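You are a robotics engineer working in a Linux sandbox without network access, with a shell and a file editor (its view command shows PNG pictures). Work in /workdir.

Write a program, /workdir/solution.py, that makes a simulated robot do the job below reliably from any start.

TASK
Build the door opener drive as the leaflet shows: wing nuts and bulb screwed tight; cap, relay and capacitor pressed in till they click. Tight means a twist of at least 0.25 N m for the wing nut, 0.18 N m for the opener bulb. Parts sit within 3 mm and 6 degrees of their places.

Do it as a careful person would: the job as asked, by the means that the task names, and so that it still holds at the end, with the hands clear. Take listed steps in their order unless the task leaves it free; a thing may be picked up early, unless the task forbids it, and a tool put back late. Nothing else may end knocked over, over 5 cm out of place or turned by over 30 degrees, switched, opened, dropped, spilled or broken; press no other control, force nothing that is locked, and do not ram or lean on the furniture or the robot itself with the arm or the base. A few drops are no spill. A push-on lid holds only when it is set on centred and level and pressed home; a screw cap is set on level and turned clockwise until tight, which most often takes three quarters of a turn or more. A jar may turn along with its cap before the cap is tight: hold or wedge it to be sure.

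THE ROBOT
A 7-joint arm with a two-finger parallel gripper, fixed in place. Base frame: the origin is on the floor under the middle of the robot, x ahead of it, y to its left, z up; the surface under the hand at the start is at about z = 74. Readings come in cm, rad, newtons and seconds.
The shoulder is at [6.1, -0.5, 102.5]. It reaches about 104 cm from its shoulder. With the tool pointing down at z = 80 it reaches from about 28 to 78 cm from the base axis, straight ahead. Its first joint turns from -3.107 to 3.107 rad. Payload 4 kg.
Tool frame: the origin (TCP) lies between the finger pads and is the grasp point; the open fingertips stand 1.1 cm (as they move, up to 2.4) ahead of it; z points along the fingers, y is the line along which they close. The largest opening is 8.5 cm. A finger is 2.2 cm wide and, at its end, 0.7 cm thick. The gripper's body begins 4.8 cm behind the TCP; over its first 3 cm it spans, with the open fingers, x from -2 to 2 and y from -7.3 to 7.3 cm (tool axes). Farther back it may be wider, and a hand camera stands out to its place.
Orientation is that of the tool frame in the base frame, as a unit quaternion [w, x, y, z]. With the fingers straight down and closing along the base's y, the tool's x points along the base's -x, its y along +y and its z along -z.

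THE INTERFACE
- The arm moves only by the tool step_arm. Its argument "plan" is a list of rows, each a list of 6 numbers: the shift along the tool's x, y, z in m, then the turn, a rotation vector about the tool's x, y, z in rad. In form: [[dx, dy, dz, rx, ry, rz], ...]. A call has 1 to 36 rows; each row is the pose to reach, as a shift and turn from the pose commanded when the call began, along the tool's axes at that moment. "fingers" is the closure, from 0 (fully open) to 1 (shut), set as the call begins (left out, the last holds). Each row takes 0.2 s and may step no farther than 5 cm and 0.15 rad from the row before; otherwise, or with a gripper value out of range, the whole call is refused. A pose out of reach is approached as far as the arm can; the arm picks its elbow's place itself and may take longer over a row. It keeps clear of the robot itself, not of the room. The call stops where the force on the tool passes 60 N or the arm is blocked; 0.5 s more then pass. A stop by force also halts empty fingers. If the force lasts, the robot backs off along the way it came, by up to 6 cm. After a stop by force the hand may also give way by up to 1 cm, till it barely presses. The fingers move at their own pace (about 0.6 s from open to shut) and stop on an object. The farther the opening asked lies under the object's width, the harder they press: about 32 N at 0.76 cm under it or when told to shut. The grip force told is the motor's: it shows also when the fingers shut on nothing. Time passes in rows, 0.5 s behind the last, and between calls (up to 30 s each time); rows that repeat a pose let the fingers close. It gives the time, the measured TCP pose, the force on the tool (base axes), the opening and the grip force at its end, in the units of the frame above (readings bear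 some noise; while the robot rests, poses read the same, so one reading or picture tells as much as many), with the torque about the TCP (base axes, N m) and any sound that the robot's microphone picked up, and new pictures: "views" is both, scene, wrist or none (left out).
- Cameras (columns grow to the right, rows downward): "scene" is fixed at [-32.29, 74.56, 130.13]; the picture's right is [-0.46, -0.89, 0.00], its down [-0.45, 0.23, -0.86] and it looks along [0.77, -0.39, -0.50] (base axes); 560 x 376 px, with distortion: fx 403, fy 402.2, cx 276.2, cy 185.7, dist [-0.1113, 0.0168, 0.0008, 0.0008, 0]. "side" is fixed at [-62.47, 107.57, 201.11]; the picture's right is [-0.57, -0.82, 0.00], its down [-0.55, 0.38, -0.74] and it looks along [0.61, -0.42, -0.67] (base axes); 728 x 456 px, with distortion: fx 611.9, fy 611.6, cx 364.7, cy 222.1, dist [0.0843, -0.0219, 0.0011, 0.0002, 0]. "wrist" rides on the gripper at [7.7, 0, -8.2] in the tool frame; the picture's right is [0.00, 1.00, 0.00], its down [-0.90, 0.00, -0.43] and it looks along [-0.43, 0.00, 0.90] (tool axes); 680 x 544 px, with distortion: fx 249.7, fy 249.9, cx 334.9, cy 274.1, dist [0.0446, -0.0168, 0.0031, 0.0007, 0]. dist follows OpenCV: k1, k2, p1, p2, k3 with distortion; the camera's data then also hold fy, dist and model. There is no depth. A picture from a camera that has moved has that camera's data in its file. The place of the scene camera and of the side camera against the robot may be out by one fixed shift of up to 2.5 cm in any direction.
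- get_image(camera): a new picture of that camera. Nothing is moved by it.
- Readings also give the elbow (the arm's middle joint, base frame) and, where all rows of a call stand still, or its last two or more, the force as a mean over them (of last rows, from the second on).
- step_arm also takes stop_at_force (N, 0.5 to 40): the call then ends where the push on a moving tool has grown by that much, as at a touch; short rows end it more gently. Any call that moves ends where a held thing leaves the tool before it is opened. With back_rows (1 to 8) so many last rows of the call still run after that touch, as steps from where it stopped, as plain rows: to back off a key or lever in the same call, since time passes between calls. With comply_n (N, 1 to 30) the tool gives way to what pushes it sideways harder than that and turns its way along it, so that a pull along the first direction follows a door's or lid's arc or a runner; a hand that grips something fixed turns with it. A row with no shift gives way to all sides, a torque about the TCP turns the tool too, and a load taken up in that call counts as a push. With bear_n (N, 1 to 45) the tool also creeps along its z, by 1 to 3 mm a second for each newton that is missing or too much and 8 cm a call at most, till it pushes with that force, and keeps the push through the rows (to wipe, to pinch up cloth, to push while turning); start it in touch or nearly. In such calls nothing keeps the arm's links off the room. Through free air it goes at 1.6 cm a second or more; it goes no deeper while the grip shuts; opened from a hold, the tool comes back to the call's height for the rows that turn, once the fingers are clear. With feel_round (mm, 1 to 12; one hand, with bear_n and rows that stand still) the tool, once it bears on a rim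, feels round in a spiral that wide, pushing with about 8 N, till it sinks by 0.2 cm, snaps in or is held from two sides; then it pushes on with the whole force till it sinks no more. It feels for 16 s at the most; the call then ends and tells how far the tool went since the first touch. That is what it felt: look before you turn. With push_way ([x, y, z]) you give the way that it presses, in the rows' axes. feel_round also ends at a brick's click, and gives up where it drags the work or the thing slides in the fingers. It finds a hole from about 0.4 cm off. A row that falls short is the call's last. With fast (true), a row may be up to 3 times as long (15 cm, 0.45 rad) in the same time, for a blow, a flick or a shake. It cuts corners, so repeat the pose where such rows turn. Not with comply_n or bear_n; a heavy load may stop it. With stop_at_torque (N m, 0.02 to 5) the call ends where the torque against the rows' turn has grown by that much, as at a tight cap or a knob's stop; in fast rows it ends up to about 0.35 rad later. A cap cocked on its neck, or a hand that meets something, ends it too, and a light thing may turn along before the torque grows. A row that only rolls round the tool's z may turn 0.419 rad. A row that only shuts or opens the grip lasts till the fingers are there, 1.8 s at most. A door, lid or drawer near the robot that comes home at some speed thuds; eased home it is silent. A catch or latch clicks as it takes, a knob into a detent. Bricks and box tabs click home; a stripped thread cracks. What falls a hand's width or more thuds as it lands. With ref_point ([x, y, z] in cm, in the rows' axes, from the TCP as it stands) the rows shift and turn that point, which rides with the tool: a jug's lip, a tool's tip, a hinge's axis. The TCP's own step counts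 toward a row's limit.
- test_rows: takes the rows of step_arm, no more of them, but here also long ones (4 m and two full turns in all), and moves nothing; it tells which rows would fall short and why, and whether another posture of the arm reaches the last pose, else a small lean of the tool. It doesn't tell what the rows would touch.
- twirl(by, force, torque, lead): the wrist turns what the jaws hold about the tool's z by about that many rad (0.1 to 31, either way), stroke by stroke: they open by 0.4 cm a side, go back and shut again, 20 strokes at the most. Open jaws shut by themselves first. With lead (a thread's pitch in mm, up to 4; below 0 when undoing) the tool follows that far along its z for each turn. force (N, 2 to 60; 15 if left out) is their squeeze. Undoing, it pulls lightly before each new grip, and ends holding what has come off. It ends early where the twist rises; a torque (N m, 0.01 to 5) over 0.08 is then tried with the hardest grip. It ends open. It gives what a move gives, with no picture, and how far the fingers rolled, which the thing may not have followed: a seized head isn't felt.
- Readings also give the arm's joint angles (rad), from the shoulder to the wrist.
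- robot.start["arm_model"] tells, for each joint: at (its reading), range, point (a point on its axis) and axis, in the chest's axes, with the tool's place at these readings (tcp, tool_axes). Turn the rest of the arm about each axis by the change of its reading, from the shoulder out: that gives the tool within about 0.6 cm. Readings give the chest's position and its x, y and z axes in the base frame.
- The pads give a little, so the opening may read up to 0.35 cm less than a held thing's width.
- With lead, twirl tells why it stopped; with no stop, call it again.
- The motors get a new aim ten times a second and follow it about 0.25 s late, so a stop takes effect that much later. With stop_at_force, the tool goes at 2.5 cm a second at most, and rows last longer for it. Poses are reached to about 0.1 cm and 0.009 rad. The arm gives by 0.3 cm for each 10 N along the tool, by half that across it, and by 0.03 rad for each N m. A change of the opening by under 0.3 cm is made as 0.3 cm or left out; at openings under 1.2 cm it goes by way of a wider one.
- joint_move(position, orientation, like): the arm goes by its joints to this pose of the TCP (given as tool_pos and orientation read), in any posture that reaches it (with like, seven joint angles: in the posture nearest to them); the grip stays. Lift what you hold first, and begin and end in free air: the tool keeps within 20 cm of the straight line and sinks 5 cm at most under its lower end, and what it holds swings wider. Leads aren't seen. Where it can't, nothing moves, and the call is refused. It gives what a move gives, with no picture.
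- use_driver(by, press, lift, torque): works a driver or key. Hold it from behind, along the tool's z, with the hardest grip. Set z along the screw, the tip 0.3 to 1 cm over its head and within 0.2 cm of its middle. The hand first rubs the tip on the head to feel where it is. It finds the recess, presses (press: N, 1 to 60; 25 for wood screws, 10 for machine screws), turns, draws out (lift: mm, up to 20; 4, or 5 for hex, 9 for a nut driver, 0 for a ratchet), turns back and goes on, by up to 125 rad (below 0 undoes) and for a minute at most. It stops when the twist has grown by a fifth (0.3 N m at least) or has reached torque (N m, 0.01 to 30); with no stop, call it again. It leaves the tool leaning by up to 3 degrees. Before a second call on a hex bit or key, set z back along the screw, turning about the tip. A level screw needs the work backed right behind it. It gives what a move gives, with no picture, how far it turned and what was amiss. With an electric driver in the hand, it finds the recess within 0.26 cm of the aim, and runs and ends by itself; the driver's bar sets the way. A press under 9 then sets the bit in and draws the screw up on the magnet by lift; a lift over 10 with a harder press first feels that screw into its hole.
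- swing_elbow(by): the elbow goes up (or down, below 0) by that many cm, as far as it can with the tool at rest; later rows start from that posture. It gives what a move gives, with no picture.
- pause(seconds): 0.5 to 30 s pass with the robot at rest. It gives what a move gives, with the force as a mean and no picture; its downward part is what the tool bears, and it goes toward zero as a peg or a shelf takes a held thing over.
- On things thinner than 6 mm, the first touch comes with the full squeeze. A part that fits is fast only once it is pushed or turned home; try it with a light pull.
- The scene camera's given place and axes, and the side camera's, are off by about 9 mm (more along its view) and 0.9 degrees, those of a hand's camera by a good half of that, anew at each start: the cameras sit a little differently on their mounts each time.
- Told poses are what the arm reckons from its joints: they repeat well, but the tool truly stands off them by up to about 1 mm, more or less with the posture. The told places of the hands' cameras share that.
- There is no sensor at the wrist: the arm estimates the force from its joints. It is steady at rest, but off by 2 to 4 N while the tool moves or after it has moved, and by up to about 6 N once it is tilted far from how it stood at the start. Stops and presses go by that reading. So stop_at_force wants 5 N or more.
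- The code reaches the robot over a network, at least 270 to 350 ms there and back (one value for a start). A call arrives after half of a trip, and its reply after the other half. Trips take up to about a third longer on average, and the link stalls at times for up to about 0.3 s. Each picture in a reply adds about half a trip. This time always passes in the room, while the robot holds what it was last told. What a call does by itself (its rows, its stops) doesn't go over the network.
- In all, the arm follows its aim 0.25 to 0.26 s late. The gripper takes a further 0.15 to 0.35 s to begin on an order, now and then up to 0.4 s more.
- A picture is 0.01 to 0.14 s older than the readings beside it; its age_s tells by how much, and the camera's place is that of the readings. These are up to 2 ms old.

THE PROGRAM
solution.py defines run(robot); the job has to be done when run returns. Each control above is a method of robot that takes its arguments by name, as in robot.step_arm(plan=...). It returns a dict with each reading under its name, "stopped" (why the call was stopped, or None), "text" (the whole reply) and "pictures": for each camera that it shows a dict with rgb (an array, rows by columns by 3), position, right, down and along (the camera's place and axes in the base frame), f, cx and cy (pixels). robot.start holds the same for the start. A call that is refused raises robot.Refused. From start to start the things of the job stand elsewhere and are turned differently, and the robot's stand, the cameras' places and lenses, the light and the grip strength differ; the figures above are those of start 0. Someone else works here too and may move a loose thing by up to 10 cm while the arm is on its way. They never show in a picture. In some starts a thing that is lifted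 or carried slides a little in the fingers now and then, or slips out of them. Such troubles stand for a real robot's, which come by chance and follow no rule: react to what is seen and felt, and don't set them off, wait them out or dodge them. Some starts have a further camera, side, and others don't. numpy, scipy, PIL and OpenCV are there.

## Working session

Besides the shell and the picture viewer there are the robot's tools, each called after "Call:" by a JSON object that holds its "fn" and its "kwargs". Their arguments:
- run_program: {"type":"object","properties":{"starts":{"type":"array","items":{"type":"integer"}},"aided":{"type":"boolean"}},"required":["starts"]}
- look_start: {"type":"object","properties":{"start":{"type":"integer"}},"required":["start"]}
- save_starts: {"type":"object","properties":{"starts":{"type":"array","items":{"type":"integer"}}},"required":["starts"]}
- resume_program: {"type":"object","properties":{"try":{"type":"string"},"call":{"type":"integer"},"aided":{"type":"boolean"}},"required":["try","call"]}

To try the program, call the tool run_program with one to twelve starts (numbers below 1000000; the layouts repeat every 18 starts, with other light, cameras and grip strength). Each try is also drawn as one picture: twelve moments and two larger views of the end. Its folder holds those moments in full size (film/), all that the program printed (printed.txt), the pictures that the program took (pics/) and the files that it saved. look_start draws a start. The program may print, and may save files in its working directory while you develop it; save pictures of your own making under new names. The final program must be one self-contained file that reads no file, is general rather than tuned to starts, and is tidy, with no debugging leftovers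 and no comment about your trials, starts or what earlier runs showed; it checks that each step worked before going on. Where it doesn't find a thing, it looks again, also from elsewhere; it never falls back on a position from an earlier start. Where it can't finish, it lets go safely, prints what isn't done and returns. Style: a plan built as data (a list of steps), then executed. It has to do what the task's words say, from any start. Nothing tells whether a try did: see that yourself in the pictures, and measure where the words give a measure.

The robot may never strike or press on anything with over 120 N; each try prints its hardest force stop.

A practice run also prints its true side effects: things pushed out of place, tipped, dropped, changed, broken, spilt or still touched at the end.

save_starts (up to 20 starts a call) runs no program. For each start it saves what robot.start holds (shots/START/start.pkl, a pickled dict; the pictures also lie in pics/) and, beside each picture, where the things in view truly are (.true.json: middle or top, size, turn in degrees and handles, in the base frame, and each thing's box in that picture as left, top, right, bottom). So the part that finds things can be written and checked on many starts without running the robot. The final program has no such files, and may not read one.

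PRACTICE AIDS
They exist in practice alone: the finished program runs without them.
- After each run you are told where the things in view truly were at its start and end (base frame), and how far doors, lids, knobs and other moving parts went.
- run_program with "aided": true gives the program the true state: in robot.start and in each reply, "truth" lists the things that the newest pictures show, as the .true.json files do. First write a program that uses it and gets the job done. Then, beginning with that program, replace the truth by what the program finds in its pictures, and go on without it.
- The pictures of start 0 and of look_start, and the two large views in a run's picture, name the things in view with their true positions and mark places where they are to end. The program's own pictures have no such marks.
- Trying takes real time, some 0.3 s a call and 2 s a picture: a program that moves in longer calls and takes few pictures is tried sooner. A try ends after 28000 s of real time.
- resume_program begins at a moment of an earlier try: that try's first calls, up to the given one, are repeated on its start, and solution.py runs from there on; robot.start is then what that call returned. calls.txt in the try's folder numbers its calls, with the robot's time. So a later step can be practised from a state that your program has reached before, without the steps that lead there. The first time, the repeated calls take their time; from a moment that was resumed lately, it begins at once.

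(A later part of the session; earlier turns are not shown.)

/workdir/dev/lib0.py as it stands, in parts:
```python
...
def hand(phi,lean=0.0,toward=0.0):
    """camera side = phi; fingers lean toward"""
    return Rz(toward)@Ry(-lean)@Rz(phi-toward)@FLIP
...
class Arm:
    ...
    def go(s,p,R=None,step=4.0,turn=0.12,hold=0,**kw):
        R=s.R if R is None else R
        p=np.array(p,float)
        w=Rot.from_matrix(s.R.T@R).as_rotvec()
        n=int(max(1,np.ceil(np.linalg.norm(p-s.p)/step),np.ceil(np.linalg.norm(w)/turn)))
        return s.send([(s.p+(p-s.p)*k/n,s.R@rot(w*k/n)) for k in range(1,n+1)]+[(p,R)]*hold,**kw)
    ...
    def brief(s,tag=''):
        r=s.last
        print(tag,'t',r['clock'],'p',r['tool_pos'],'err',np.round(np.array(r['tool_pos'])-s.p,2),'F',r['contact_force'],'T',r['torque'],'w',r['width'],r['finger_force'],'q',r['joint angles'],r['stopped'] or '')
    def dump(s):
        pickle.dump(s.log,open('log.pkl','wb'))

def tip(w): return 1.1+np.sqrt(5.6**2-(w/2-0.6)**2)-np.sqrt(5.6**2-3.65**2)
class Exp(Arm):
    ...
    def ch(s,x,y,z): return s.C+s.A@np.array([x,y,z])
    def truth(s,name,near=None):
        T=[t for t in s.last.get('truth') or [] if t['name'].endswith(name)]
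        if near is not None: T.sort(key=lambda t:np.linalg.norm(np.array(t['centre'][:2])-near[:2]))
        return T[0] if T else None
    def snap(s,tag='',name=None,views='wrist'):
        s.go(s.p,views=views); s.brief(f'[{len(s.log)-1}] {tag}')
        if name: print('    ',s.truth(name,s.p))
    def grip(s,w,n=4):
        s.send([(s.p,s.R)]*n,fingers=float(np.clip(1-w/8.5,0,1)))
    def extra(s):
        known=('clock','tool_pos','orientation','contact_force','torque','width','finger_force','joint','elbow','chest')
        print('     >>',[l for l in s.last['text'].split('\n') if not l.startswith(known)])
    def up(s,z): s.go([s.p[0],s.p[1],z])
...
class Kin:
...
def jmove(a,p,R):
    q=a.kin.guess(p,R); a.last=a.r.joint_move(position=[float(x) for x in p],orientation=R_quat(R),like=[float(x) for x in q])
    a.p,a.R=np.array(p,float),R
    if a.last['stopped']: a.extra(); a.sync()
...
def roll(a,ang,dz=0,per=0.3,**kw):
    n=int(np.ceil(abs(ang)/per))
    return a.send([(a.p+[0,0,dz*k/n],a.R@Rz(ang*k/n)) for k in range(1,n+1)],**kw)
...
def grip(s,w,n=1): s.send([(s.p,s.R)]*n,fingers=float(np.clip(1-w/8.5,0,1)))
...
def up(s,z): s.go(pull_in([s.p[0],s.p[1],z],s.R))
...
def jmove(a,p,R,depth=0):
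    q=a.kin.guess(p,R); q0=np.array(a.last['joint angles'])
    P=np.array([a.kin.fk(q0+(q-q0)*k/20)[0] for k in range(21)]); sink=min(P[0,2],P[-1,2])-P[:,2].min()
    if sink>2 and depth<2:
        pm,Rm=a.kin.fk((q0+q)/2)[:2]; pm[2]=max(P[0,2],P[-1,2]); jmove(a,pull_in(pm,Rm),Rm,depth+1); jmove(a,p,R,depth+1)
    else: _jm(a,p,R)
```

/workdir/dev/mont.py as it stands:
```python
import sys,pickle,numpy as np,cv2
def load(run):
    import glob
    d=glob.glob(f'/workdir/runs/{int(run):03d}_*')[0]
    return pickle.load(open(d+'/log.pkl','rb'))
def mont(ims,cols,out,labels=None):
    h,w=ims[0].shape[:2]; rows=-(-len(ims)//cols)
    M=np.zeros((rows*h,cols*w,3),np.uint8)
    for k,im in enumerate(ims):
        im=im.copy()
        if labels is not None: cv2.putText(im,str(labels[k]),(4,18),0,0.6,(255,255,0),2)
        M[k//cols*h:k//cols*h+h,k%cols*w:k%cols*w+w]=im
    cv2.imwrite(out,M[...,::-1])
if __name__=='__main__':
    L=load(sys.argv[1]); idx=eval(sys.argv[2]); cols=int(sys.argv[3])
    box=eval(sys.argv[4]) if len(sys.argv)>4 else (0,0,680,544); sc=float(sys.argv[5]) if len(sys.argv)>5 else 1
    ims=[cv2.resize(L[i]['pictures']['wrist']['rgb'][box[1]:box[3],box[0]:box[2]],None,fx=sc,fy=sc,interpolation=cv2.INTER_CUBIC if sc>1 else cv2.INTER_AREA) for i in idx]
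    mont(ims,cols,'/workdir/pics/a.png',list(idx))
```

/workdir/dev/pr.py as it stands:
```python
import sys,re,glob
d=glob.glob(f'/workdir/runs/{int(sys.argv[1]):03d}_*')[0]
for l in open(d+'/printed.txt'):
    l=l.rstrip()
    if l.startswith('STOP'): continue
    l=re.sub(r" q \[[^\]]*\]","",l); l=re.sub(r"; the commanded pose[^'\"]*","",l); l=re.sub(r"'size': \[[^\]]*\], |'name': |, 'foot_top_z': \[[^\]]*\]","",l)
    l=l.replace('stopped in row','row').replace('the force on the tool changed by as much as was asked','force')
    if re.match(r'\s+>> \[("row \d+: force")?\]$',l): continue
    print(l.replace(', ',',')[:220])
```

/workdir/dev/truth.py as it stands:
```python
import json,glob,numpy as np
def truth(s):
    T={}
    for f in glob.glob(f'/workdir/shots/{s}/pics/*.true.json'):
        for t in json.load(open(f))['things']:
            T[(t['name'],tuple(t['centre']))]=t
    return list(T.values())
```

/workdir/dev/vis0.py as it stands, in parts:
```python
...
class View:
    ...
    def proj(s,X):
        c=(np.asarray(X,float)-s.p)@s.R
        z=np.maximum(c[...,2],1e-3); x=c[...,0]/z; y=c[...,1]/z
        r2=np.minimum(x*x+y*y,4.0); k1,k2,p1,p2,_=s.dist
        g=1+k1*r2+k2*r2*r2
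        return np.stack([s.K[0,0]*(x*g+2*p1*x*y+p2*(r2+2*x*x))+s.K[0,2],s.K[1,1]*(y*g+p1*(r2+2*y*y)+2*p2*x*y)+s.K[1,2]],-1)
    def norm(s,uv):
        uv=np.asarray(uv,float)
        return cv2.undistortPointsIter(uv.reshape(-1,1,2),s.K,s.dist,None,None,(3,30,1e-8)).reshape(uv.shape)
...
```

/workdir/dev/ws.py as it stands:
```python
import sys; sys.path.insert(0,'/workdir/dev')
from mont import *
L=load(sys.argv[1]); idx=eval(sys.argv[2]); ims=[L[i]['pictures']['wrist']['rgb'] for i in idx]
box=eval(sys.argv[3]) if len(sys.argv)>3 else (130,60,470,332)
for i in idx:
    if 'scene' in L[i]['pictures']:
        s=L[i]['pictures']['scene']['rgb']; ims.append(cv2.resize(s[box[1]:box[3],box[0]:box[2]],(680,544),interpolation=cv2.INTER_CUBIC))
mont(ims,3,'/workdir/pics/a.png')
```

Call:
{"fn": "resume_program", "kwargs": {"try": "020_start5", "call": 485, "aided": true}}

```text
start 5: the program ran to its end; ended at 1040 s after 15 calls; force stops 0; side effects: do bulb is still touched; picture: runs/022_start5/film.png
truly, at the start (base frame, cm): flanged bearing middle [22.7, 43.0, 75.0], turned 102.0 degrees; flanged bearing middle [43.1, 60.5, 75.0], turned -41.0 degrees; drive shaft middle [37.8, 59.0, 80.4], turned -45.0 degrees; nylon gear middle [28.7, 51.8, 75.6], turned 19.0 degrees; shaft spacer middle [13.2, 63.2, 74.6], turned 59.0 degrees; bearing bridge middle [24.4, 63.3, 75.3], turned 45.0 degrees; chain sprocket middle [63.9, 39.8, 74.8], turned 45.0 degrees; control board middle [73.3, 10.0, 74.8], turned -6.0 degrees; wing nut middle [48.7, 9.3, 75.0], turned 137.0 degrees; wing nut middle [37.7, 18.6, 75.0], turned 130.0 degrees; shaft cap middle [57.2, -2.8, 74.8], turned 69.0 degrees; motor capacitor middle [62.1, 4.1, 75.7],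 turned -97.0 degrees; motor relay middle [79.3, -2.5, 75.5], turned -159.0 degrees; opener bulb middle [85.3, 26.9, 75.9], turned 171.0 degrees
truly, at the end (base frame, cm): flanged bearing middle [45.8, 33.6, 82.4], turned -26.0 degrees; nylon gear middle [45.8, 33.6, 78.5], turned 37.0 degrees; shaft spacer middle [45.8, 33.6, 80.7], turned 43.0 degrees; bearing bridge middle [45.8, 33.6, 82.2], turned 135.0 degrees; chain sprocket middle [45.8, 33.7, 84.3], turned 35.0 degrees; control board middle [52.8, 38.6, 77.9], turned -45.0 degrees; wing nut middle [49.9, 29.6, 83.6], turned 141.0 degrees; wing nut middle [41.7, 37.8, 83.6], turned 147.0 degrees; shaft cap middle [45.8, 33.6, 86.0], turned 145.0 degrees; motor capacitor middle [52.5, 22.2, 77.5], turned -64.0 degrees; motor relay middle [35.4, 38.4, 76.5], turned -45.0 degrees; opener bulb middle [59.8, 28.6, 80.6], turned -124.0 degrees; opener chassis middle [48.1, 33.9, 78.6], turned -45.0 degrees; leaflet middle [66.0, 65.1, 87.3], turned -59.0 degrees
 -0.57  0.85 -1.87]
NO 0.9 [59.84 27.75 97.14] [ 0.27  0.57  0.    1.43 -0.51  0.92 -1.53]
ok 0.75 [60.45 26.47 97.33] [ 0.27  0.6   0.    1.34 -0.43  1.01 -1.03] [0.281, 0.604, 0.014, 1.34, -0.429, 1.019, -1.025] 8.700000000000045
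ok 0.5 [61.62 23.44 97.78] [ 0.26  0.65  0.    1.19 -0.29  1.18 -0.18] [0.253, 0.654, -0.017, 1.192, -0.276, 1.175, -0.197] 3.3999999999999773
ok 0.25 [62.89 19.52 98.63] [ 0.26  0.7   0.    1.04 -0.15  1.34  0.66] [0.257, 0.702, 0.0, 1.042, -0.143, 1.34, 0.651] 3.3999999999999773
ok 0.5 [61.62 23.44 97.78] [ 0.26  0.65  0.    1.19 -0.29  1.18 -0.18] [0.26, 0.654, -0.005, 1.19, -0.279, 1.178, -0.187] 3.3999999999999773
ok 0.75 [60.45 26.47 97.33] [ 0.27  0.6   0.    1.34 -0.43  1.01 -1.03] [0.272, 0.602, 0.005, 1.346, -0.435, 1.012, -1.021] 3.400000000000091
ok 0.9 [59.84 27.75 97.14] [ 0.27  0.57  0.    1.43 -0.51  0.92 -1.53] [0.284, 0.574, 0.017, 1.433, -0.522, 0.922, -1.522] 2.3999999999998636
ok 1 [59.46 28.35 97.01] [ 0.28  0.56  0.    1.49 -0.57  0.85 -1.87] [0.271, 0.553, -0.007, 1.497, -0.569, 0.846, -1.861] 1.900000000000091
polar t 1031.5 p [59.57, 28.26, 97.03] err [0.08 0.03 0.03] F [-1.0, -0.3, -2.1] T [-0.07, -0.21, -0.13] w 4.51 39.2 q [0.274, 0.557, 0.0, 1.487, -0.565, 0.859, -1.874] 
[0] above t 1035.0 p [59.46, 28.2, 85.08] err [-0.03 -0.03 -0.02] F [-0.8, 0.7, -1.4] T [-0.15, -0.1, -0.1] w 4.51 39.5 q [0.215, 0.728, -0.096, 1.628, -0.688, 0.579, -1.656] 
     {'name': 'opener bulb', 'centre': [59.8, 28.6, 82.0], 'size': [4.6, 4.6, 8.4], 'yaw': -124.0, 'tilt': 4, 'foot_top_z': [77.6, 86.3]}
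STOP stopped in row 14: the force on the tool changed by as much as was asked; the commanded pose now lies on the row's line, as far along as the tool got []
lowered t 1038.9 p [59.5, 28.26, 83.71] err [0. 0. 0.] F [0.6, -0.2, -1.0] T [-0.03, -0.16, 0.07] w 4.51 40.0 q [0.206, 0.752, -0.11, 1.637, -0.703, 0.546, -1.628] stopped in row 14: the force on the tool changed by as much as was asked; the commanded pose now lies on the row's line, as far along as the tool got
     >> ["stopped in row 14: the force on the tool changed by as much as was asked; the commanded pose now lies on the row's line, as far along as the tool got"]
[1] low t 1039.9 p [59.5, 28.26, 83.71] err [0. 0. 0.] F [0.4, -0.2, -1.2] T [-0.05, -0.13, 0.07] w 4.51 39.9 q [0.206, 0.752, -0.11, 1.637, -0.703, 0.548, -1.628] 
     {'name': 'opener bulb', 'centre': [59.8, 28.6, 80.6], 'size': [4.6, 4.6, 8.4], 'yaw': -124.0, 'tilt': 4, 'foot_top_z': [76.2, 84.9]}
```

```bash
cd /workdir; cat runs/022*/printed.txt | cut -c1-230; python3 dev/ws.py 22 "[0,1,1]"
```

```text
[ 0.25  0.75  0.    0.9  -0.01  1.5   1.5 ] [ 0.28  0.56  0.    1.49 -0.57  0.85 -1.87] [59.49 28.23 97.  ]
NO 1 [59.46 28.35 97.01] [ 0.28  0.56  0.    1.49 -0.57  0.85 -1.87]
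NO 0.9 [59.84 27.75 97.14] [ 0.27  0.57  0.    1.43 -0.51  0.92 -1.53]
ok 0.75 [60.45 26.47 97.33] [ 0.27  0.6   0.    1.34 -0.43  1.01 -1.03] [0.281, 0.604, 0.014, 1.34, -0.429, 1.019, -1.025] 8.700000000000045
ok 0.5 [61.62 23.44 97.78] [ 0.26  0.65  0.    1.19 -0.29  1.18 -0.18] [0.253, 0.654, -0.017, 1.192, -0.276, 1.175, -0.197] 3.3999999999999773
ok 0.25 [62.89 19.52 98.63] [ 0.26  0.7   0.    1.04 -0.15  1.34  0.66] [0.257, 0.702, 0.0, 1.042, -0.143, 1.34, 0.651] 3.3999999999999773
ok 0.5 [61.62 23.44 97.78] [ 0.26  0.65  0.    1.19 -0.29  1.18 -0.18] [0.26, 0.654, -0.005, 1.19, -0.279, 1.178, -0.187] 3.3999999999999773
ok 0.75 [60.45 26.47 97.33] [ 0.27  0.6   0.    1.34 -0.43  1.01 -1.03] [0.272, 0.602, 0.005, 1.346, -0.435, 1.012, -1.021] 3.400000000000091
ok 0.9 [59.84 27.75 97.14] [ 0.27  0.57  0.    1.43 -0.51  0.92 -1.53] [0.284, 0.574, 0.017, 1.433, -0.522, 0.922, -1.522] 2.3999999999998636
ok 1 [59.46 28.35 97.01] [ 0.28  0.56  0.    1.49 -0.57  0.85 -1.87] [0.271, 0.553, -0.007, 1.497, -0.569, 0.846, -1.861] 1.900000000000091
polar t 1031.5 p [59.57, 28.26, 97.03] err [0.08 0.03 0.03] F [-1.0, -0.3, -2.1] T [-0.07, -0.21, -0.13] w 4.51 39.2 q [0.274, 0.557, 0.0, 1.487, -0.565, 0.859, -1.874] 
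[0] above t 1035.0 p [59.46, 28.2, 85.08] err [-0.03 -0.03 -0.02] F [-0.8, 0.7, -1.4] T [-0.15, -0.1, -0.1] w 4.51 39.5 q [0.215, 0.728, -0.096, 1.628, -0.688, 0.579, -1.656] 
     {'name': 'opener bulb', 'centre': [59.8, 28.6, 82.0], 'size': [4.6, 4.6, 8.4], 'yaw': -124.0, 'tilt': 4, 'foot_top_z': [77.6, 86.3]}
STOP stopped in row 14: the force on the tool changed by as much as was asked; the commanded pose now lies on the row's line, as far along as the tool got []
lowered t 1038.9 p [59.5, 28.26, 83.71] err [0. 0. 0.] F [0.6, -0.2, -1.0] T [-0.03, -0.16, 0.07] w 4.51 40.0 q [0.206, 0.752, -0.11, 1.637, -0.703, 0.546, -1.628] stopped in row 14: the force on the tool changed by as much as was
     >> ["stopped in row 14: the force on the tool changed by as much as was asked; the commanded pose now lies on the row's line, as far along as the tool got"]
[1] low t 1039.9 p [59.5, 28.26, 83.71] err [0. 0. 0.] F [0.4, -0.2, -1.2] T [-0.05, -0.13, 0.07] w 4.51 39.9 q [0.206, 0.752, -0.11, 1.637, -0.703, 0.548, -1.628] 
     {'name': 'opener bulb', 'centre': [59.8, 28.6, 80.6], 'size': [4.6, 4.6, 8.4], 'yaw': -124.0, 'tilt': 4, 'foot_top_z': [76.2, 84.9]}
```

```bash
cd /workdir; tail -1 runs/022*/calls.txt; cat > solution.py <<'E'
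exec(open('/workdir/dev/lib0.py').read())
def run(robot):
    a=Exp(robot); D=np.radians; a.kin=Kin(pickle.load(open('/workdir/shots/5/start.pkl','rb')))
    ez=np.array([0,0,1.])
    a.grip(6.2); a.snap('released','bulb'); a.go(a.p-a.R[:,2]*5); a.snap('back','bulb'); a.up(93)
    t=a.truth('bulb'); p=a.ch(11.67,4.40,0)-[0.05,-0.03,0]; p[2]=t['centre'][2]+1.9+tip(4.6)-1.3
    R=hand(D(100)); jmove(a,[p[0],p[1],95],hand(D(-20))); jmove(a,[p[0],p[1],93],R); a.go(p+4*ez); a.snap('over','bulb'); a.go(p,step=1,stop_at_force=10); a.grip(0); a.snap('gripped','bulb')
    for k in range(12):
        a.roll(np.pi,per=0.3,dz=-0.12,stop_at_torque=0.35); a.brief('turn'); a.extra(); st=a.last['stopped']; a.snap('turn','bulb')
        if st: break
        a.grip(6.0); a.roll(-np.pi,per=0.4); a.grip(0)
    for k in range(5):
        a.roll(D(6),per=0.03); a.snap('more','bulb'); a.extra()
    a.grip(6.2); a.up(95); a.snap('done','bulb',views='both')
    a.dump()
E
```

```text
498 1039.9 s step_arm
```

Call:
{"fn": "resume_program", "kwargs": {"try": "022_start5", "call": 498, "aided": true}}

```text
start 5: the program ran to its end; ended at 1147 s after 52 calls; force stops 0; side effects: none; picture: runs/023_start5/film.png
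truly, at the start (base frame, cm): flanged bearing middle [22.7, 43.0, 75.0], turned 102.0 degrees; flanged bearing middle [43.1, 60.5, 75.0], turned -41.0 degrees; drive shaft middle [37.8, 59.0, 80.4], turned -45.0 degrees; nylon gear middle [28.7, 51.8, 75.6], turned 19.0 degrees; shaft spacer middle [13.2, 63.2, 74.6], turned 59.0 degrees; bearing bridge middle [24.4, 63.3, 75.3], turned 45.0 degrees; chain sprocket middle [63.9, 39.8, 74.8], turned 45.0 degrees; control board middle [73.3, 10.0, 74.8], turned -6.0 degrees; wing nut middle [48.7, 9.3, 75.0], turned 137.0 degrees; wing nut middle [37.7, 18.6, 75.0], turned 130.0 degrees; shaft cap middle [57.2, -2.8, 74.8], turned 69.0 degrees; motor capacitor middle [62.1, 4.1, 75.7], turned -97.0 degrees; motor relay middle [79.3, -2.5, 75.5], turned -159.0 degrees; opener bulb middle [85.3, 26.9, 75.9], turned 171.0 degrees
truly, at the end (base frame, cm): flanged bearing middle [45.8, 33.6, 82.4], turned -26.0 degrees; nylon gear middle [45.8, 33.6, 78.5], turned 37.0 degrees; shaft spacer middle [45.8, 33.6, 80.7], turned 43.0 degrees; bearing bridge middle [45.8, 33.6, 82.2], turned 134.0 degrees; chain sprocket middle [45.8, 33.7, 84.3], turned 35.0 degrees; control board middle [52.8, 38.6, 77.9], turned -45.0 degrees; wing nut middle [49.9, 29.6, 83.6], turned 141.0 degrees; wing nut middle [41.7, 37.8, 83.6], turned 147.0 degrees; shaft cap middle [45.8, 33.6, 86.0], turned 145.0 degrees; motor capacitor middle [52.5, 22.2, 77.5], turned -64.0 degrees; motor relay middle [35.4, 38.4, 76.5], turned -45.0 degrees; opener bulb middle [59.6, 28.7, 79.4], turned -123.0 degrees; opener chassis middle [48.1, 33.9, 78.6], turned -45.0 degrees; leaflet middle [66.0, 65.1, 87.3], turned -59.0 degrees
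stopped in row 11: the torque grew by the amount asked; the commanded pose is now the measured one']
[9] turn t 1127.0 p [59.35, 28.77, 82.51] err [0. 0. 0.] F [0.1, -0.8, 0.1] T [-0.08, 0.11, -0.14] w 4.45 39.8 q [0.876, 1.038, 0.894, 1.175, -0.787, 1.276, -1.374] 
     {'name': 'opener bulb', 'centre': [59.6, 28.7, 79.4], 'size': [4.6, 4.6, 8.4], 'yaw': -120.0, 'tilt': 0, 'foot_top_z': [75.2, 83.6]}
[10] more t 1129.7 p [59.36, 28.78, 82.51] err [0.01 0.01 0.  ] F [-1.4, -1.7, -0.8] T [-0.02, -0.06, 1.23] w 4.45 38.7 q [0.88, 1.042, 0.902, 1.175, -0.792, 1.281, -1.429] 
     {'name': 'opener bulb', 'centre': [59.6, 28.7, 79.4], 'size': [4.6, 4.6, 8.4], 'yaw': -123.0, 'tilt': 0, 'foot_top_z': [75.2, 83.6]}
     >> ['mean force: [-1.42, -1.74, -0.74]']
[11] more t 1133.2 p [59.36, 28.85, 82.52] err [0.01 0.08 0.01] F [-0.2, 1.7, -1.0] T [0.01, 0.11, 1.5] w 4.48 39.8 q [0.881, 1.047, 0.915, 1.171, -0.805, 1.29, -1.515] 
     {'name': 'opener bulb', 'centre': [59.6, 28.7, 79.4], 'size': [4.6, 4.6, 8.4], 'yaw': -123.0, 'tilt': 0, 'foot_top_z': [75.2, 83.6]}
     >> ['mean force: [-0.15, 1.63, -1.0]']
[12] more t 1135.9 p [59.4, 28.76, 82.51] err [ 0.05 -0.01  0.  ] F [-1.5, -1.0, -0.5] T [0.33, -0.02, 1.71] w 4.48 40.1 q [0.888, 1.052, 0.932, 1.173, -0.817, 1.295, -1.611] 
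     {'name': 'opener bulb', 'centre': [59.6, 28.7, 79.4], 'size': [4.6, 4.6, 8.4], 'yaw': -123.0, 'tilt': 0, 'foot_top_z': [75.2, 83.6]}
     >> ['mean force: [-1.51, -1.05, -0.51]']
[13] more t 1138.7 p [59.39, 28.68, 82.5] err [ 0.04 -0.09 -0.01] F [-0.3, -2.1, -0.6] T [0.15, 0.07, 1.68] w 4.56 40.3 q [0.892, 1.056, 0.946, 1.176, -0.831, 1.3, -1.707] 
     {'name': 'opener bulb', 'centre': [59.6, 28.7, 79.4], 'size': [4.6, 4.6, 8.4], 'yaw': -123.0, 'tilt': 0, 'foot_top_z': [75.2, 83.6]}
     >> ['mean force: [-0.26, -1.87, -0.46]']
[14] more t 1142.2 p [59.38, 28.7, 82.5] err [ 0.03 -0.07 -0.01] F [-0.5, -3.4, -1.4] T [0.08, 0.13, 1.33] w 4.56 40.1 q [0.899, 1.063, 0.963, 1.176, -0.845, 1.307, -1.81] 
     {'name': 'opener bulb', 'centre': [59.6, 28.7, 79.4], 'size': [4.6, 4.6, 8.4], 'yaw': -123.0, 'tilt': 0, 'foot_top_z': [75.2, 83.6]}
     >> ['mean force: [-0.17, -2.0, -1.38]']
[15] done t 1146.4 p [59.36, 28.73, 94.99] err [ 0.01 -0.04 -0.01] F [0.2, -1.4, -1.6] T [0.13, 0.17, -0.14] w 6.24 0.1 q [0.88, 0.937, 1.038, 0.991, -0.771, 1.567, -1.939] 
     {'name': 'opener bulb', 'centre': [59.6, 28.7, 79.4], 'size': [4.6, 4.6, 8.4], 'yaw': -123.0, 'tilt': 0, 'foot_top_z': [75.2, 83.6]}
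```

```bash
cd /workdir; python3 dev/pr.py 23
```

```text
[0] released t 1041.9 p [59.45,28.2,83.67] err [-0.06 -0.01 -0.05] F [0.0,-0.5,-0.7] T [0.01,-0.12,0.08] w 6.24 0.0
     {'opener bulb','centre': [59.6,28.7,80.5],'yaw': -122.0,'tilt': 0}
[1] back t 1044.4 p [58.62,25.87,88.01] err [-0.05  0.01 -0.04] F [-0.9,-0.2,0.2] T [-0.13,-0.15,0.05] w 6.24 0.0
     {'opener bulb','centre': [59.6,28.7,80.5],'yaw': -122.0,'tilt': 0}
[2] over t 1058.5 p [59.38,28.83,87.24] err [-0.02 -0.   -0.05] F [0.5,-1.6,-1.4] T [0.22,0.1,0.01] w 6.24 0.1
     {'opener bulb','centre': [59.6,28.7,80.5],'yaw': -122.0,'tilt': 0}
[3] gripped t 1064.1 p [59.38,28.78,83.36] err [-0.02 -0.05  0.07] F [0.9,-1.0,2.3] T [0.03,0.26,-0.07] w 4.48 39.7
     {'opener bulb','centre': [59.6,28.7,80.5],'yaw': -122.0,'tilt': 0}
turn t 1069.2 p [59.42,28.83,83.16] err [ 0.02 -0.   -0.01] F [3.2,0.1,-1.7] T [-0.09,0.7,0.02] w 4.45 39.3
[4] turn t 1070.2 p [59.43,28.84,83.16] err [ 0.03  0.01 -0.01] F [-0.3,0.4,0.8] T [0.02,0.06,0.05] w 4.45 39.4
     {'opener bulb','centre': [59.6,28.7,80.3],'yaw': 58.0,'tilt': 0}
turn t 1080.1 p [59.37,28.79,82.96] err [-0.03 -0.04 -0.09] F [-2.1,-3.0,-1.4] T [-0.16,0.19,0.0] w 4.45 39.0
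[5] turn t 1081.1 p [59.37,28.79,82.96] err [-0.03 -0.04 -0.09] F [-1.8,-3.3,-1.3] T [-0.04,0.24,0.02] w 4.45 39.4
     {'opener bulb','centre': [59.6,28.7,80.1],'yaw': -122.0,'tilt': 0}
turn t 1091.3 p [59.43,28.76,82.8] err [ 0.03 -0.07 -0.13] F [2.5,-2.5,-1.4] T [0.26,0.46,-0.04] w 4.45 38.9
[6] turn t 1092.3 p [59.43,28.76,82.8] err [ 0.03 -0.07 -0.13] F [2.3,-3.1,-1.5] T [0.15,0.4,-0.05] w 4.45 39.0
     {'opener bulb','centre': [59.6,28.7,79.9],'yaw': 58.0,'tilt': 0}
turn t 1103.9 p [59.35,28.75,82.74] err [-0.05 -0.08 -0.07] F [0.1,-3.6,-0.5] T [-0.01,0.37,-0.12] w 4.45 39.9
[7] turn t 1104.8 p [59.36,28.75,82.74] err [-0.04 -0.08 -0.07] F [-1.0,-3.0,-0.7] T [-0.16,0.28,-0.1] w 4.45 38.8
     {'opener bulb','centre': [59.6,28.7,79.8],'yaw': -122.0,'tilt': 0}
turn t 1114.9 p [59.44,28.75,82.57] err [ 0.04 -0.08 -0.12] F [1.3,-2.8,0.0] T [0.08,0.37,0.04] w 4.45 39.4
[8] turn t 1115.8 p [59.45,28.75,82.57] err [ 0.05 -0.08 -0.12] F [0.9,-3.1,0.0] T [0.01,0.33,0.05] w 4.45 39.2
     {'opener bulb','centre': [59.6,28.7,79.6],'yaw': 58.0,'tilt': 0}
turn t 1126.1 p [59.35,28.77,82.51] err [0. 0. 0.] F [-0.1,-1.4,0.1] T [-0.06,0.1,-0.14] w 4.45 39.9 row 11: the torque grew by the amount asked
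     >> ['row 11: the torque grew by the amount asked']
[9] turn t 1127.0 p [59.35,28.77,82.51] err [0. 0. 0.] F [0.1,-0.8,0.1] T [-0.08,0.11,-0.14] w 4.45 39.8
     {'opener bulb','centre': [59.6,28.7,79.4],'yaw': -120.0,'tilt': 0}
[10] more t 1129.7 p [59.36,28.78,82.51] err [0.01 0.01 0.  ] F [-1.4,-1.7,-0.8] T [-0.02,-0.06,1.23] w 4.45 38.7
     {'opener bulb','centre': [59.6,28.7,79.4],'yaw': -123.0,'tilt': 0}
     >> ['mean force: [-1.42,-1.74,-0.74]']
[11] more t 1133.2 p [59.36,28.85,82.52] err [0.01 0.08 0.01] F [-0.2,1.7,-1.0] T [0.01,0.11,1.5] w 4.48 39.8
     {'opener bulb','centre': [59.6,28.7,79.4],'yaw': -123.0,'tilt': 0}
     >> ['mean force: [-0.15,1.63,-1.0]']
[12] more t 1135.9 p [59.4,28.76,82.51] err [ 0.05 -0.01  0.  ] F [-1.5,-1.0,-0.5] T [0.33,-0.02,1.71] w 4.48 40.1
     {'opener bulb','centre': [59.6,28.7,79.4],'yaw': -123.0,'tilt': 0}
     >> ['mean force: [-1.51,-1.05,-0.51]']
[13] more t 1138.7 p [59.39,28.68,82.5] err [ 0.04 -0.09 -0.01] F [-0.3,-2.1,-0.6] T [0.15,0.07,1.68] w 4.56 40.3
     {'opener bulb','centre': [59.6,28.7,79.4],'yaw': -123.0,'tilt': 0}
     >> ['mean force: [-0.26,-1.87,-0.46]']
[14] more t 1142.2 p [59.38,28.7,82.5] err [ 0.03 -0.07 -0.01] F [-0.5,-3.4,-1.4] T [0.08,0.13,1.33] w 4.56 40.1
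     {'opener bulb','centre': [59.6,28.7,79.4],'yaw': -123.0,'tilt': 0}
     >> ['mean force: [-0.17,-2.0,-1.38]']
[15] done t 1146.4 p [59.36,28.73,94.99] err [ 0.01 -0.04 -0.01] F [0.2,-1.4,-1.6] T [0.13,0.17,-0.14] w 6.24 0.1
     {'opener bulb','centre': [59.6,28.7,79.4],'yaw': -123.0,'tilt': 0}
```

```bash
cd /workdir/dev; cat > t9.py <<'E'
from vis0 import *
m=pickle.load(open('m4.pkl','rb')); L=load(4); ims=[]; lab=[]
T={17:([57.2,-2.8,74.8],1.8),19:([79.3,-2.5,75.5],3),25:([48.7,9.3,75],2.6),26:([48.7,9.3,75],2.6),29:([37.7,18.6,75],2.6),30:([37.7,18.6,75],2.6),31:([63.9,39.8,74.8],2.6),32:([63.9,39.8,74.8],2.6),33:([43.1,60.5,75],2.2),34:([37.8,59,81],5.5),35:([37.8,59,81],5.5),36:([28.7,51.8,75.6],4),37:([28.7,51.8,75.6],4),40:([24.4,63.3,75.3],8),42:([13.2,63.2,74.6],1.8)}
for i,(c,r) in T.items():
    v=View(L[i]['pictures']['wrist'],m); uv=v.proj(np.array(c)); h=r*250/np.linalg.norm(c-v.p)*1.1; k=190/h
    im=cv2.warpAffine(v.rgb,np.array([[k,0,190-k*uv[0]],[0,k,190-k*uv[1]]]),(380,380),flags=cv2.INTER_CUBIC)
    ims.append(np.clip(255*(im/255.)**0.75,0,255).astype(np.uint8)); lab.append(i)
mont(ims,5,'/workdir/pics/a.png',lab)
E
python3 t9.py
```

```text
(no output)
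```

View /workdir/pics/a.png

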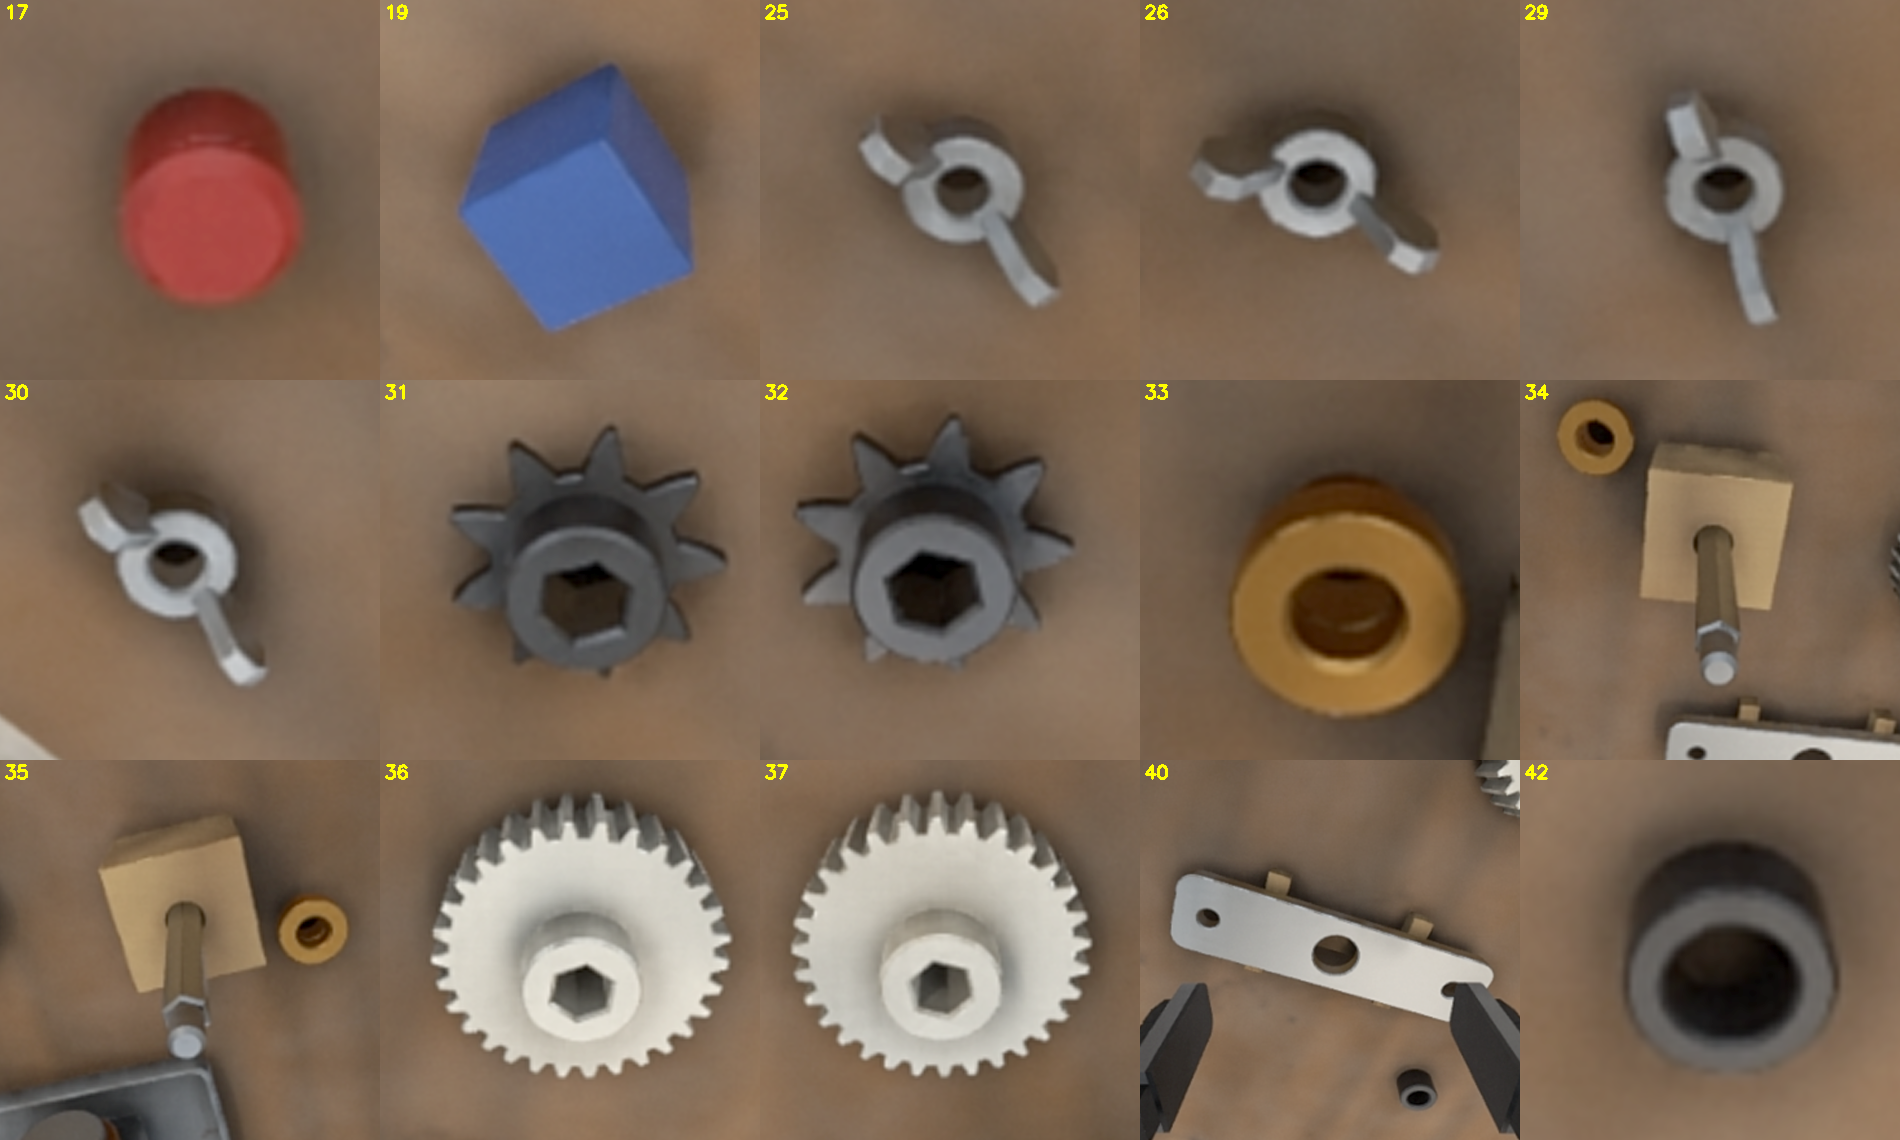

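```bash
mkdir -p /workdir/src; cd /workdir; cat > dev/t10.py <<'E'
from truth import *
import pickle
np.set_printoptions(precision=1,suppress=True,linewidth=200)
for s in range(18):
    st=pickle.load(open(f'/workdir/shots/{s}/start.pkl','rb')); T=truth(s)
    a=np.radians(-135 if s in(1,2) else -45); A=np.array([[np.cos(a),-np.sin(a)],[np.sin(a),np.cos(a)]])
    g=lambda n:next((t for t in T if n in t['name']),None)
    c=g('chassis'); sh=g('shaft') if False else g('drive'); br=g('bridge'); lf=g('leaflet')
    f=lambda t:(np.array(t['centre'][:2])@A, t['yaw']) if t else None
    print(s,st['tool_pos'],np.array(st['orientation']),'ch',f(c),'shaft',f(sh),'br',f(br),'leaf',f(lf), np.array(st['arm_model']['point'][1]),st['chest position'])
E
cd dev; python3 t10.py | sed 's/array//g'
```

```text
0 [41.26, 20.24, 108.86] [ 0. -0.  1.  0.] ch (([ 4.9, 58. ]), -45.0) shaft (([-20. ,  68.5]), -45.0) br (([-32.5,  61.9]), 45.0) leaf None [ 6.  -0.5  0. ] [-0.0, 0.0, 102.49]
1 [24.8, -38.74, 108.25] [0. 0. 1. 0.] ch None shaft (([-45. ,  68.5]), -135.0) br (([-57.5,  62. ]), -45.0) leaf None [ 5.5 -0.2  0. ] [0.02, -0.01, 102.48]
2 [44.2, -12.58, 108.74] [0. 0. 1. 0.] ch (([-15.,  53.]), -135.0) shaft (([-40. ,  63.5]), -135.0) br (([-52.5,  57. ]), -45.0) leaf None [ 6.  -0.5  0. ] [-0.01, 0.0, 102.47]
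3 [22.49, 40.1, 105.71] [ 0. -0.  1.  0.] ch (([10. , 58.1]), -45.0) shaft (([-15.1,  68.5]), -45.0) br (([-27.1,  61.9]), 50.0) leaf None [ 6.5 -0.2  0. ] [0.01, -0.01, 102.49]
4 [45.16, 8.88, 110.13] [ 0. -0.  1.  0.] ch None shaft (([-25. ,  68.4]), -45.0) br (([-37.5,  62. ]), 45.0) leaf None [ 5.7 -0.5  0. ] [-0.01, -0.0, 102.51]
5 [42.24, 6.38, 108.01] [-0. -0.  1. -0.] ch None shaft (([-15. ,  68.4]), -45.0) br (([-27.5,  62. ]), 45.0) leaf None [ 5.6 -0.4  0. ] [-0.01, 0.0, 102.49]
6 [17.07, 42.69, 100.23] [ 0. -0.  1.  0.] ch (([ 0., 58.]), -45.0) shaft (([-25. ,  68.4]), -45.0) br (([-37.5,  62. ]), 45.0) leaf None [ 6.5 -0.2  0. ] [-0.0, 0.01, 102.47]
7 [24.48, 38.92, 101.8] [0. 0. 1. 0.] ch (([ 0., 58.]), -45.0) shaft (([-25. ,  68.5]), -45.0) br (([-37.5,  62. ]), 45.0) leaf None [ 6.5 -0.2  0. ] [-0.01, -0.0, 102.47]
8 [24.02, 39.22, 103.89] [0. 0. 1. 0.] ch (([ 5., 53.]), -45.0) shaft (([-19.9,  63.5]), -45.0) br (([-32.5,  57. ]), 45.0) leaf (([ 0.5, 82.8]), -39.0) [ 6.5 -0.2  0. ] [-0.01, -0.01, 102.48]
9 [53.49, 9.49, 100.21] [0. 0. 1. 0.] ch None shaft (([-30. ,  63.5]), -45.0) br (([-42.4,  56.9]), 52.0) leaf None [ 6.  -0.5  0. ] [-0.03, 0.01, 102.48]
10 [19.65, 41.61, 108.11] [ 0. -0.  1.  0.] ch (([ 0., 58.]), -45.0) shaft (([-25. ,  68.4]), -45.0) br (([-37.5,  62. ]), 45.0) leaf None [ 6.5 -0.2  0. ] [0.0, 0.0, 102.49]
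11 [35.8, 28.59, 107.22] [-0. -0.  1.  0.] ch (([ 4.9, 58. ]), -45.0) shaft (([-20. ,  68.5]), -45.0) br (([-32.5,  62. ]), 45.0) leaf None [ 6.3 -0.4  0. ] [0.01, -0.01, 102.48]
12 [44.73, 10.81, 110.07] [0. 0. 1. 0.] ch (([ 4.9, 53. ]), -45.0) shaft (([-20.1,  63.5]), -45.0) br (([-32.5,  57. ]), 45.0) leaf None [ 5.8 -0.5  0. ] [-0.01, 0.01, 102.47]
13 [45.94, 2.22, 107.49] [0. 0. 1. 0.] ch None shaft (([-30. ,  63.5]), -45.0) br (([-42.6,  57. ]), 45.0) leaf None [ 5.6 -0.4  0. ] [-0.02, 0.0, 102.48]
14 [28.16, 36.35, 105.71] [0. 0. 1. 0.] ch (([10., 58.]), -45.0) shaft (([-15. ,  68.4]), -45.0) br (([-27.5,  62. ]), 45.0) leaf None [ 6.5 -0.3  0. ] [0.0, -0.01, 102.49]
15 [0.9, 45.51, 107.8] [ 0.  0.  1. -0.] ch None shaft (([-30. ,  68.4]), -45.0) br (([-42.5,  62. ]), 45.0) leaf None [6.5 0.1 0. ] [0.01, -0.0, 102.47]
16 [27.25, 37.04, 106.06] [0. 0. 1. 0.] ch (([ 0., 53.]), -45.0) shaft (([-25. ,  63.5]), -45.0) br (([-37.5,  57. ]), 45.0) leaf (([-4.7, 84. ]), -42.0) [ 6.5 -0.3  0. ] [0.0, -0.01, 102.48]
17 [45.71, 4.73, 105.22] [ 0. -0.  1.  0.] ch None shaft (([-25. ,  68.4]), -45.0) br (([-37.5,  62. ]), 45.0) leaf None [ 5.7 -0.4  0. ] [0.0, -0.01, 102.47]
```

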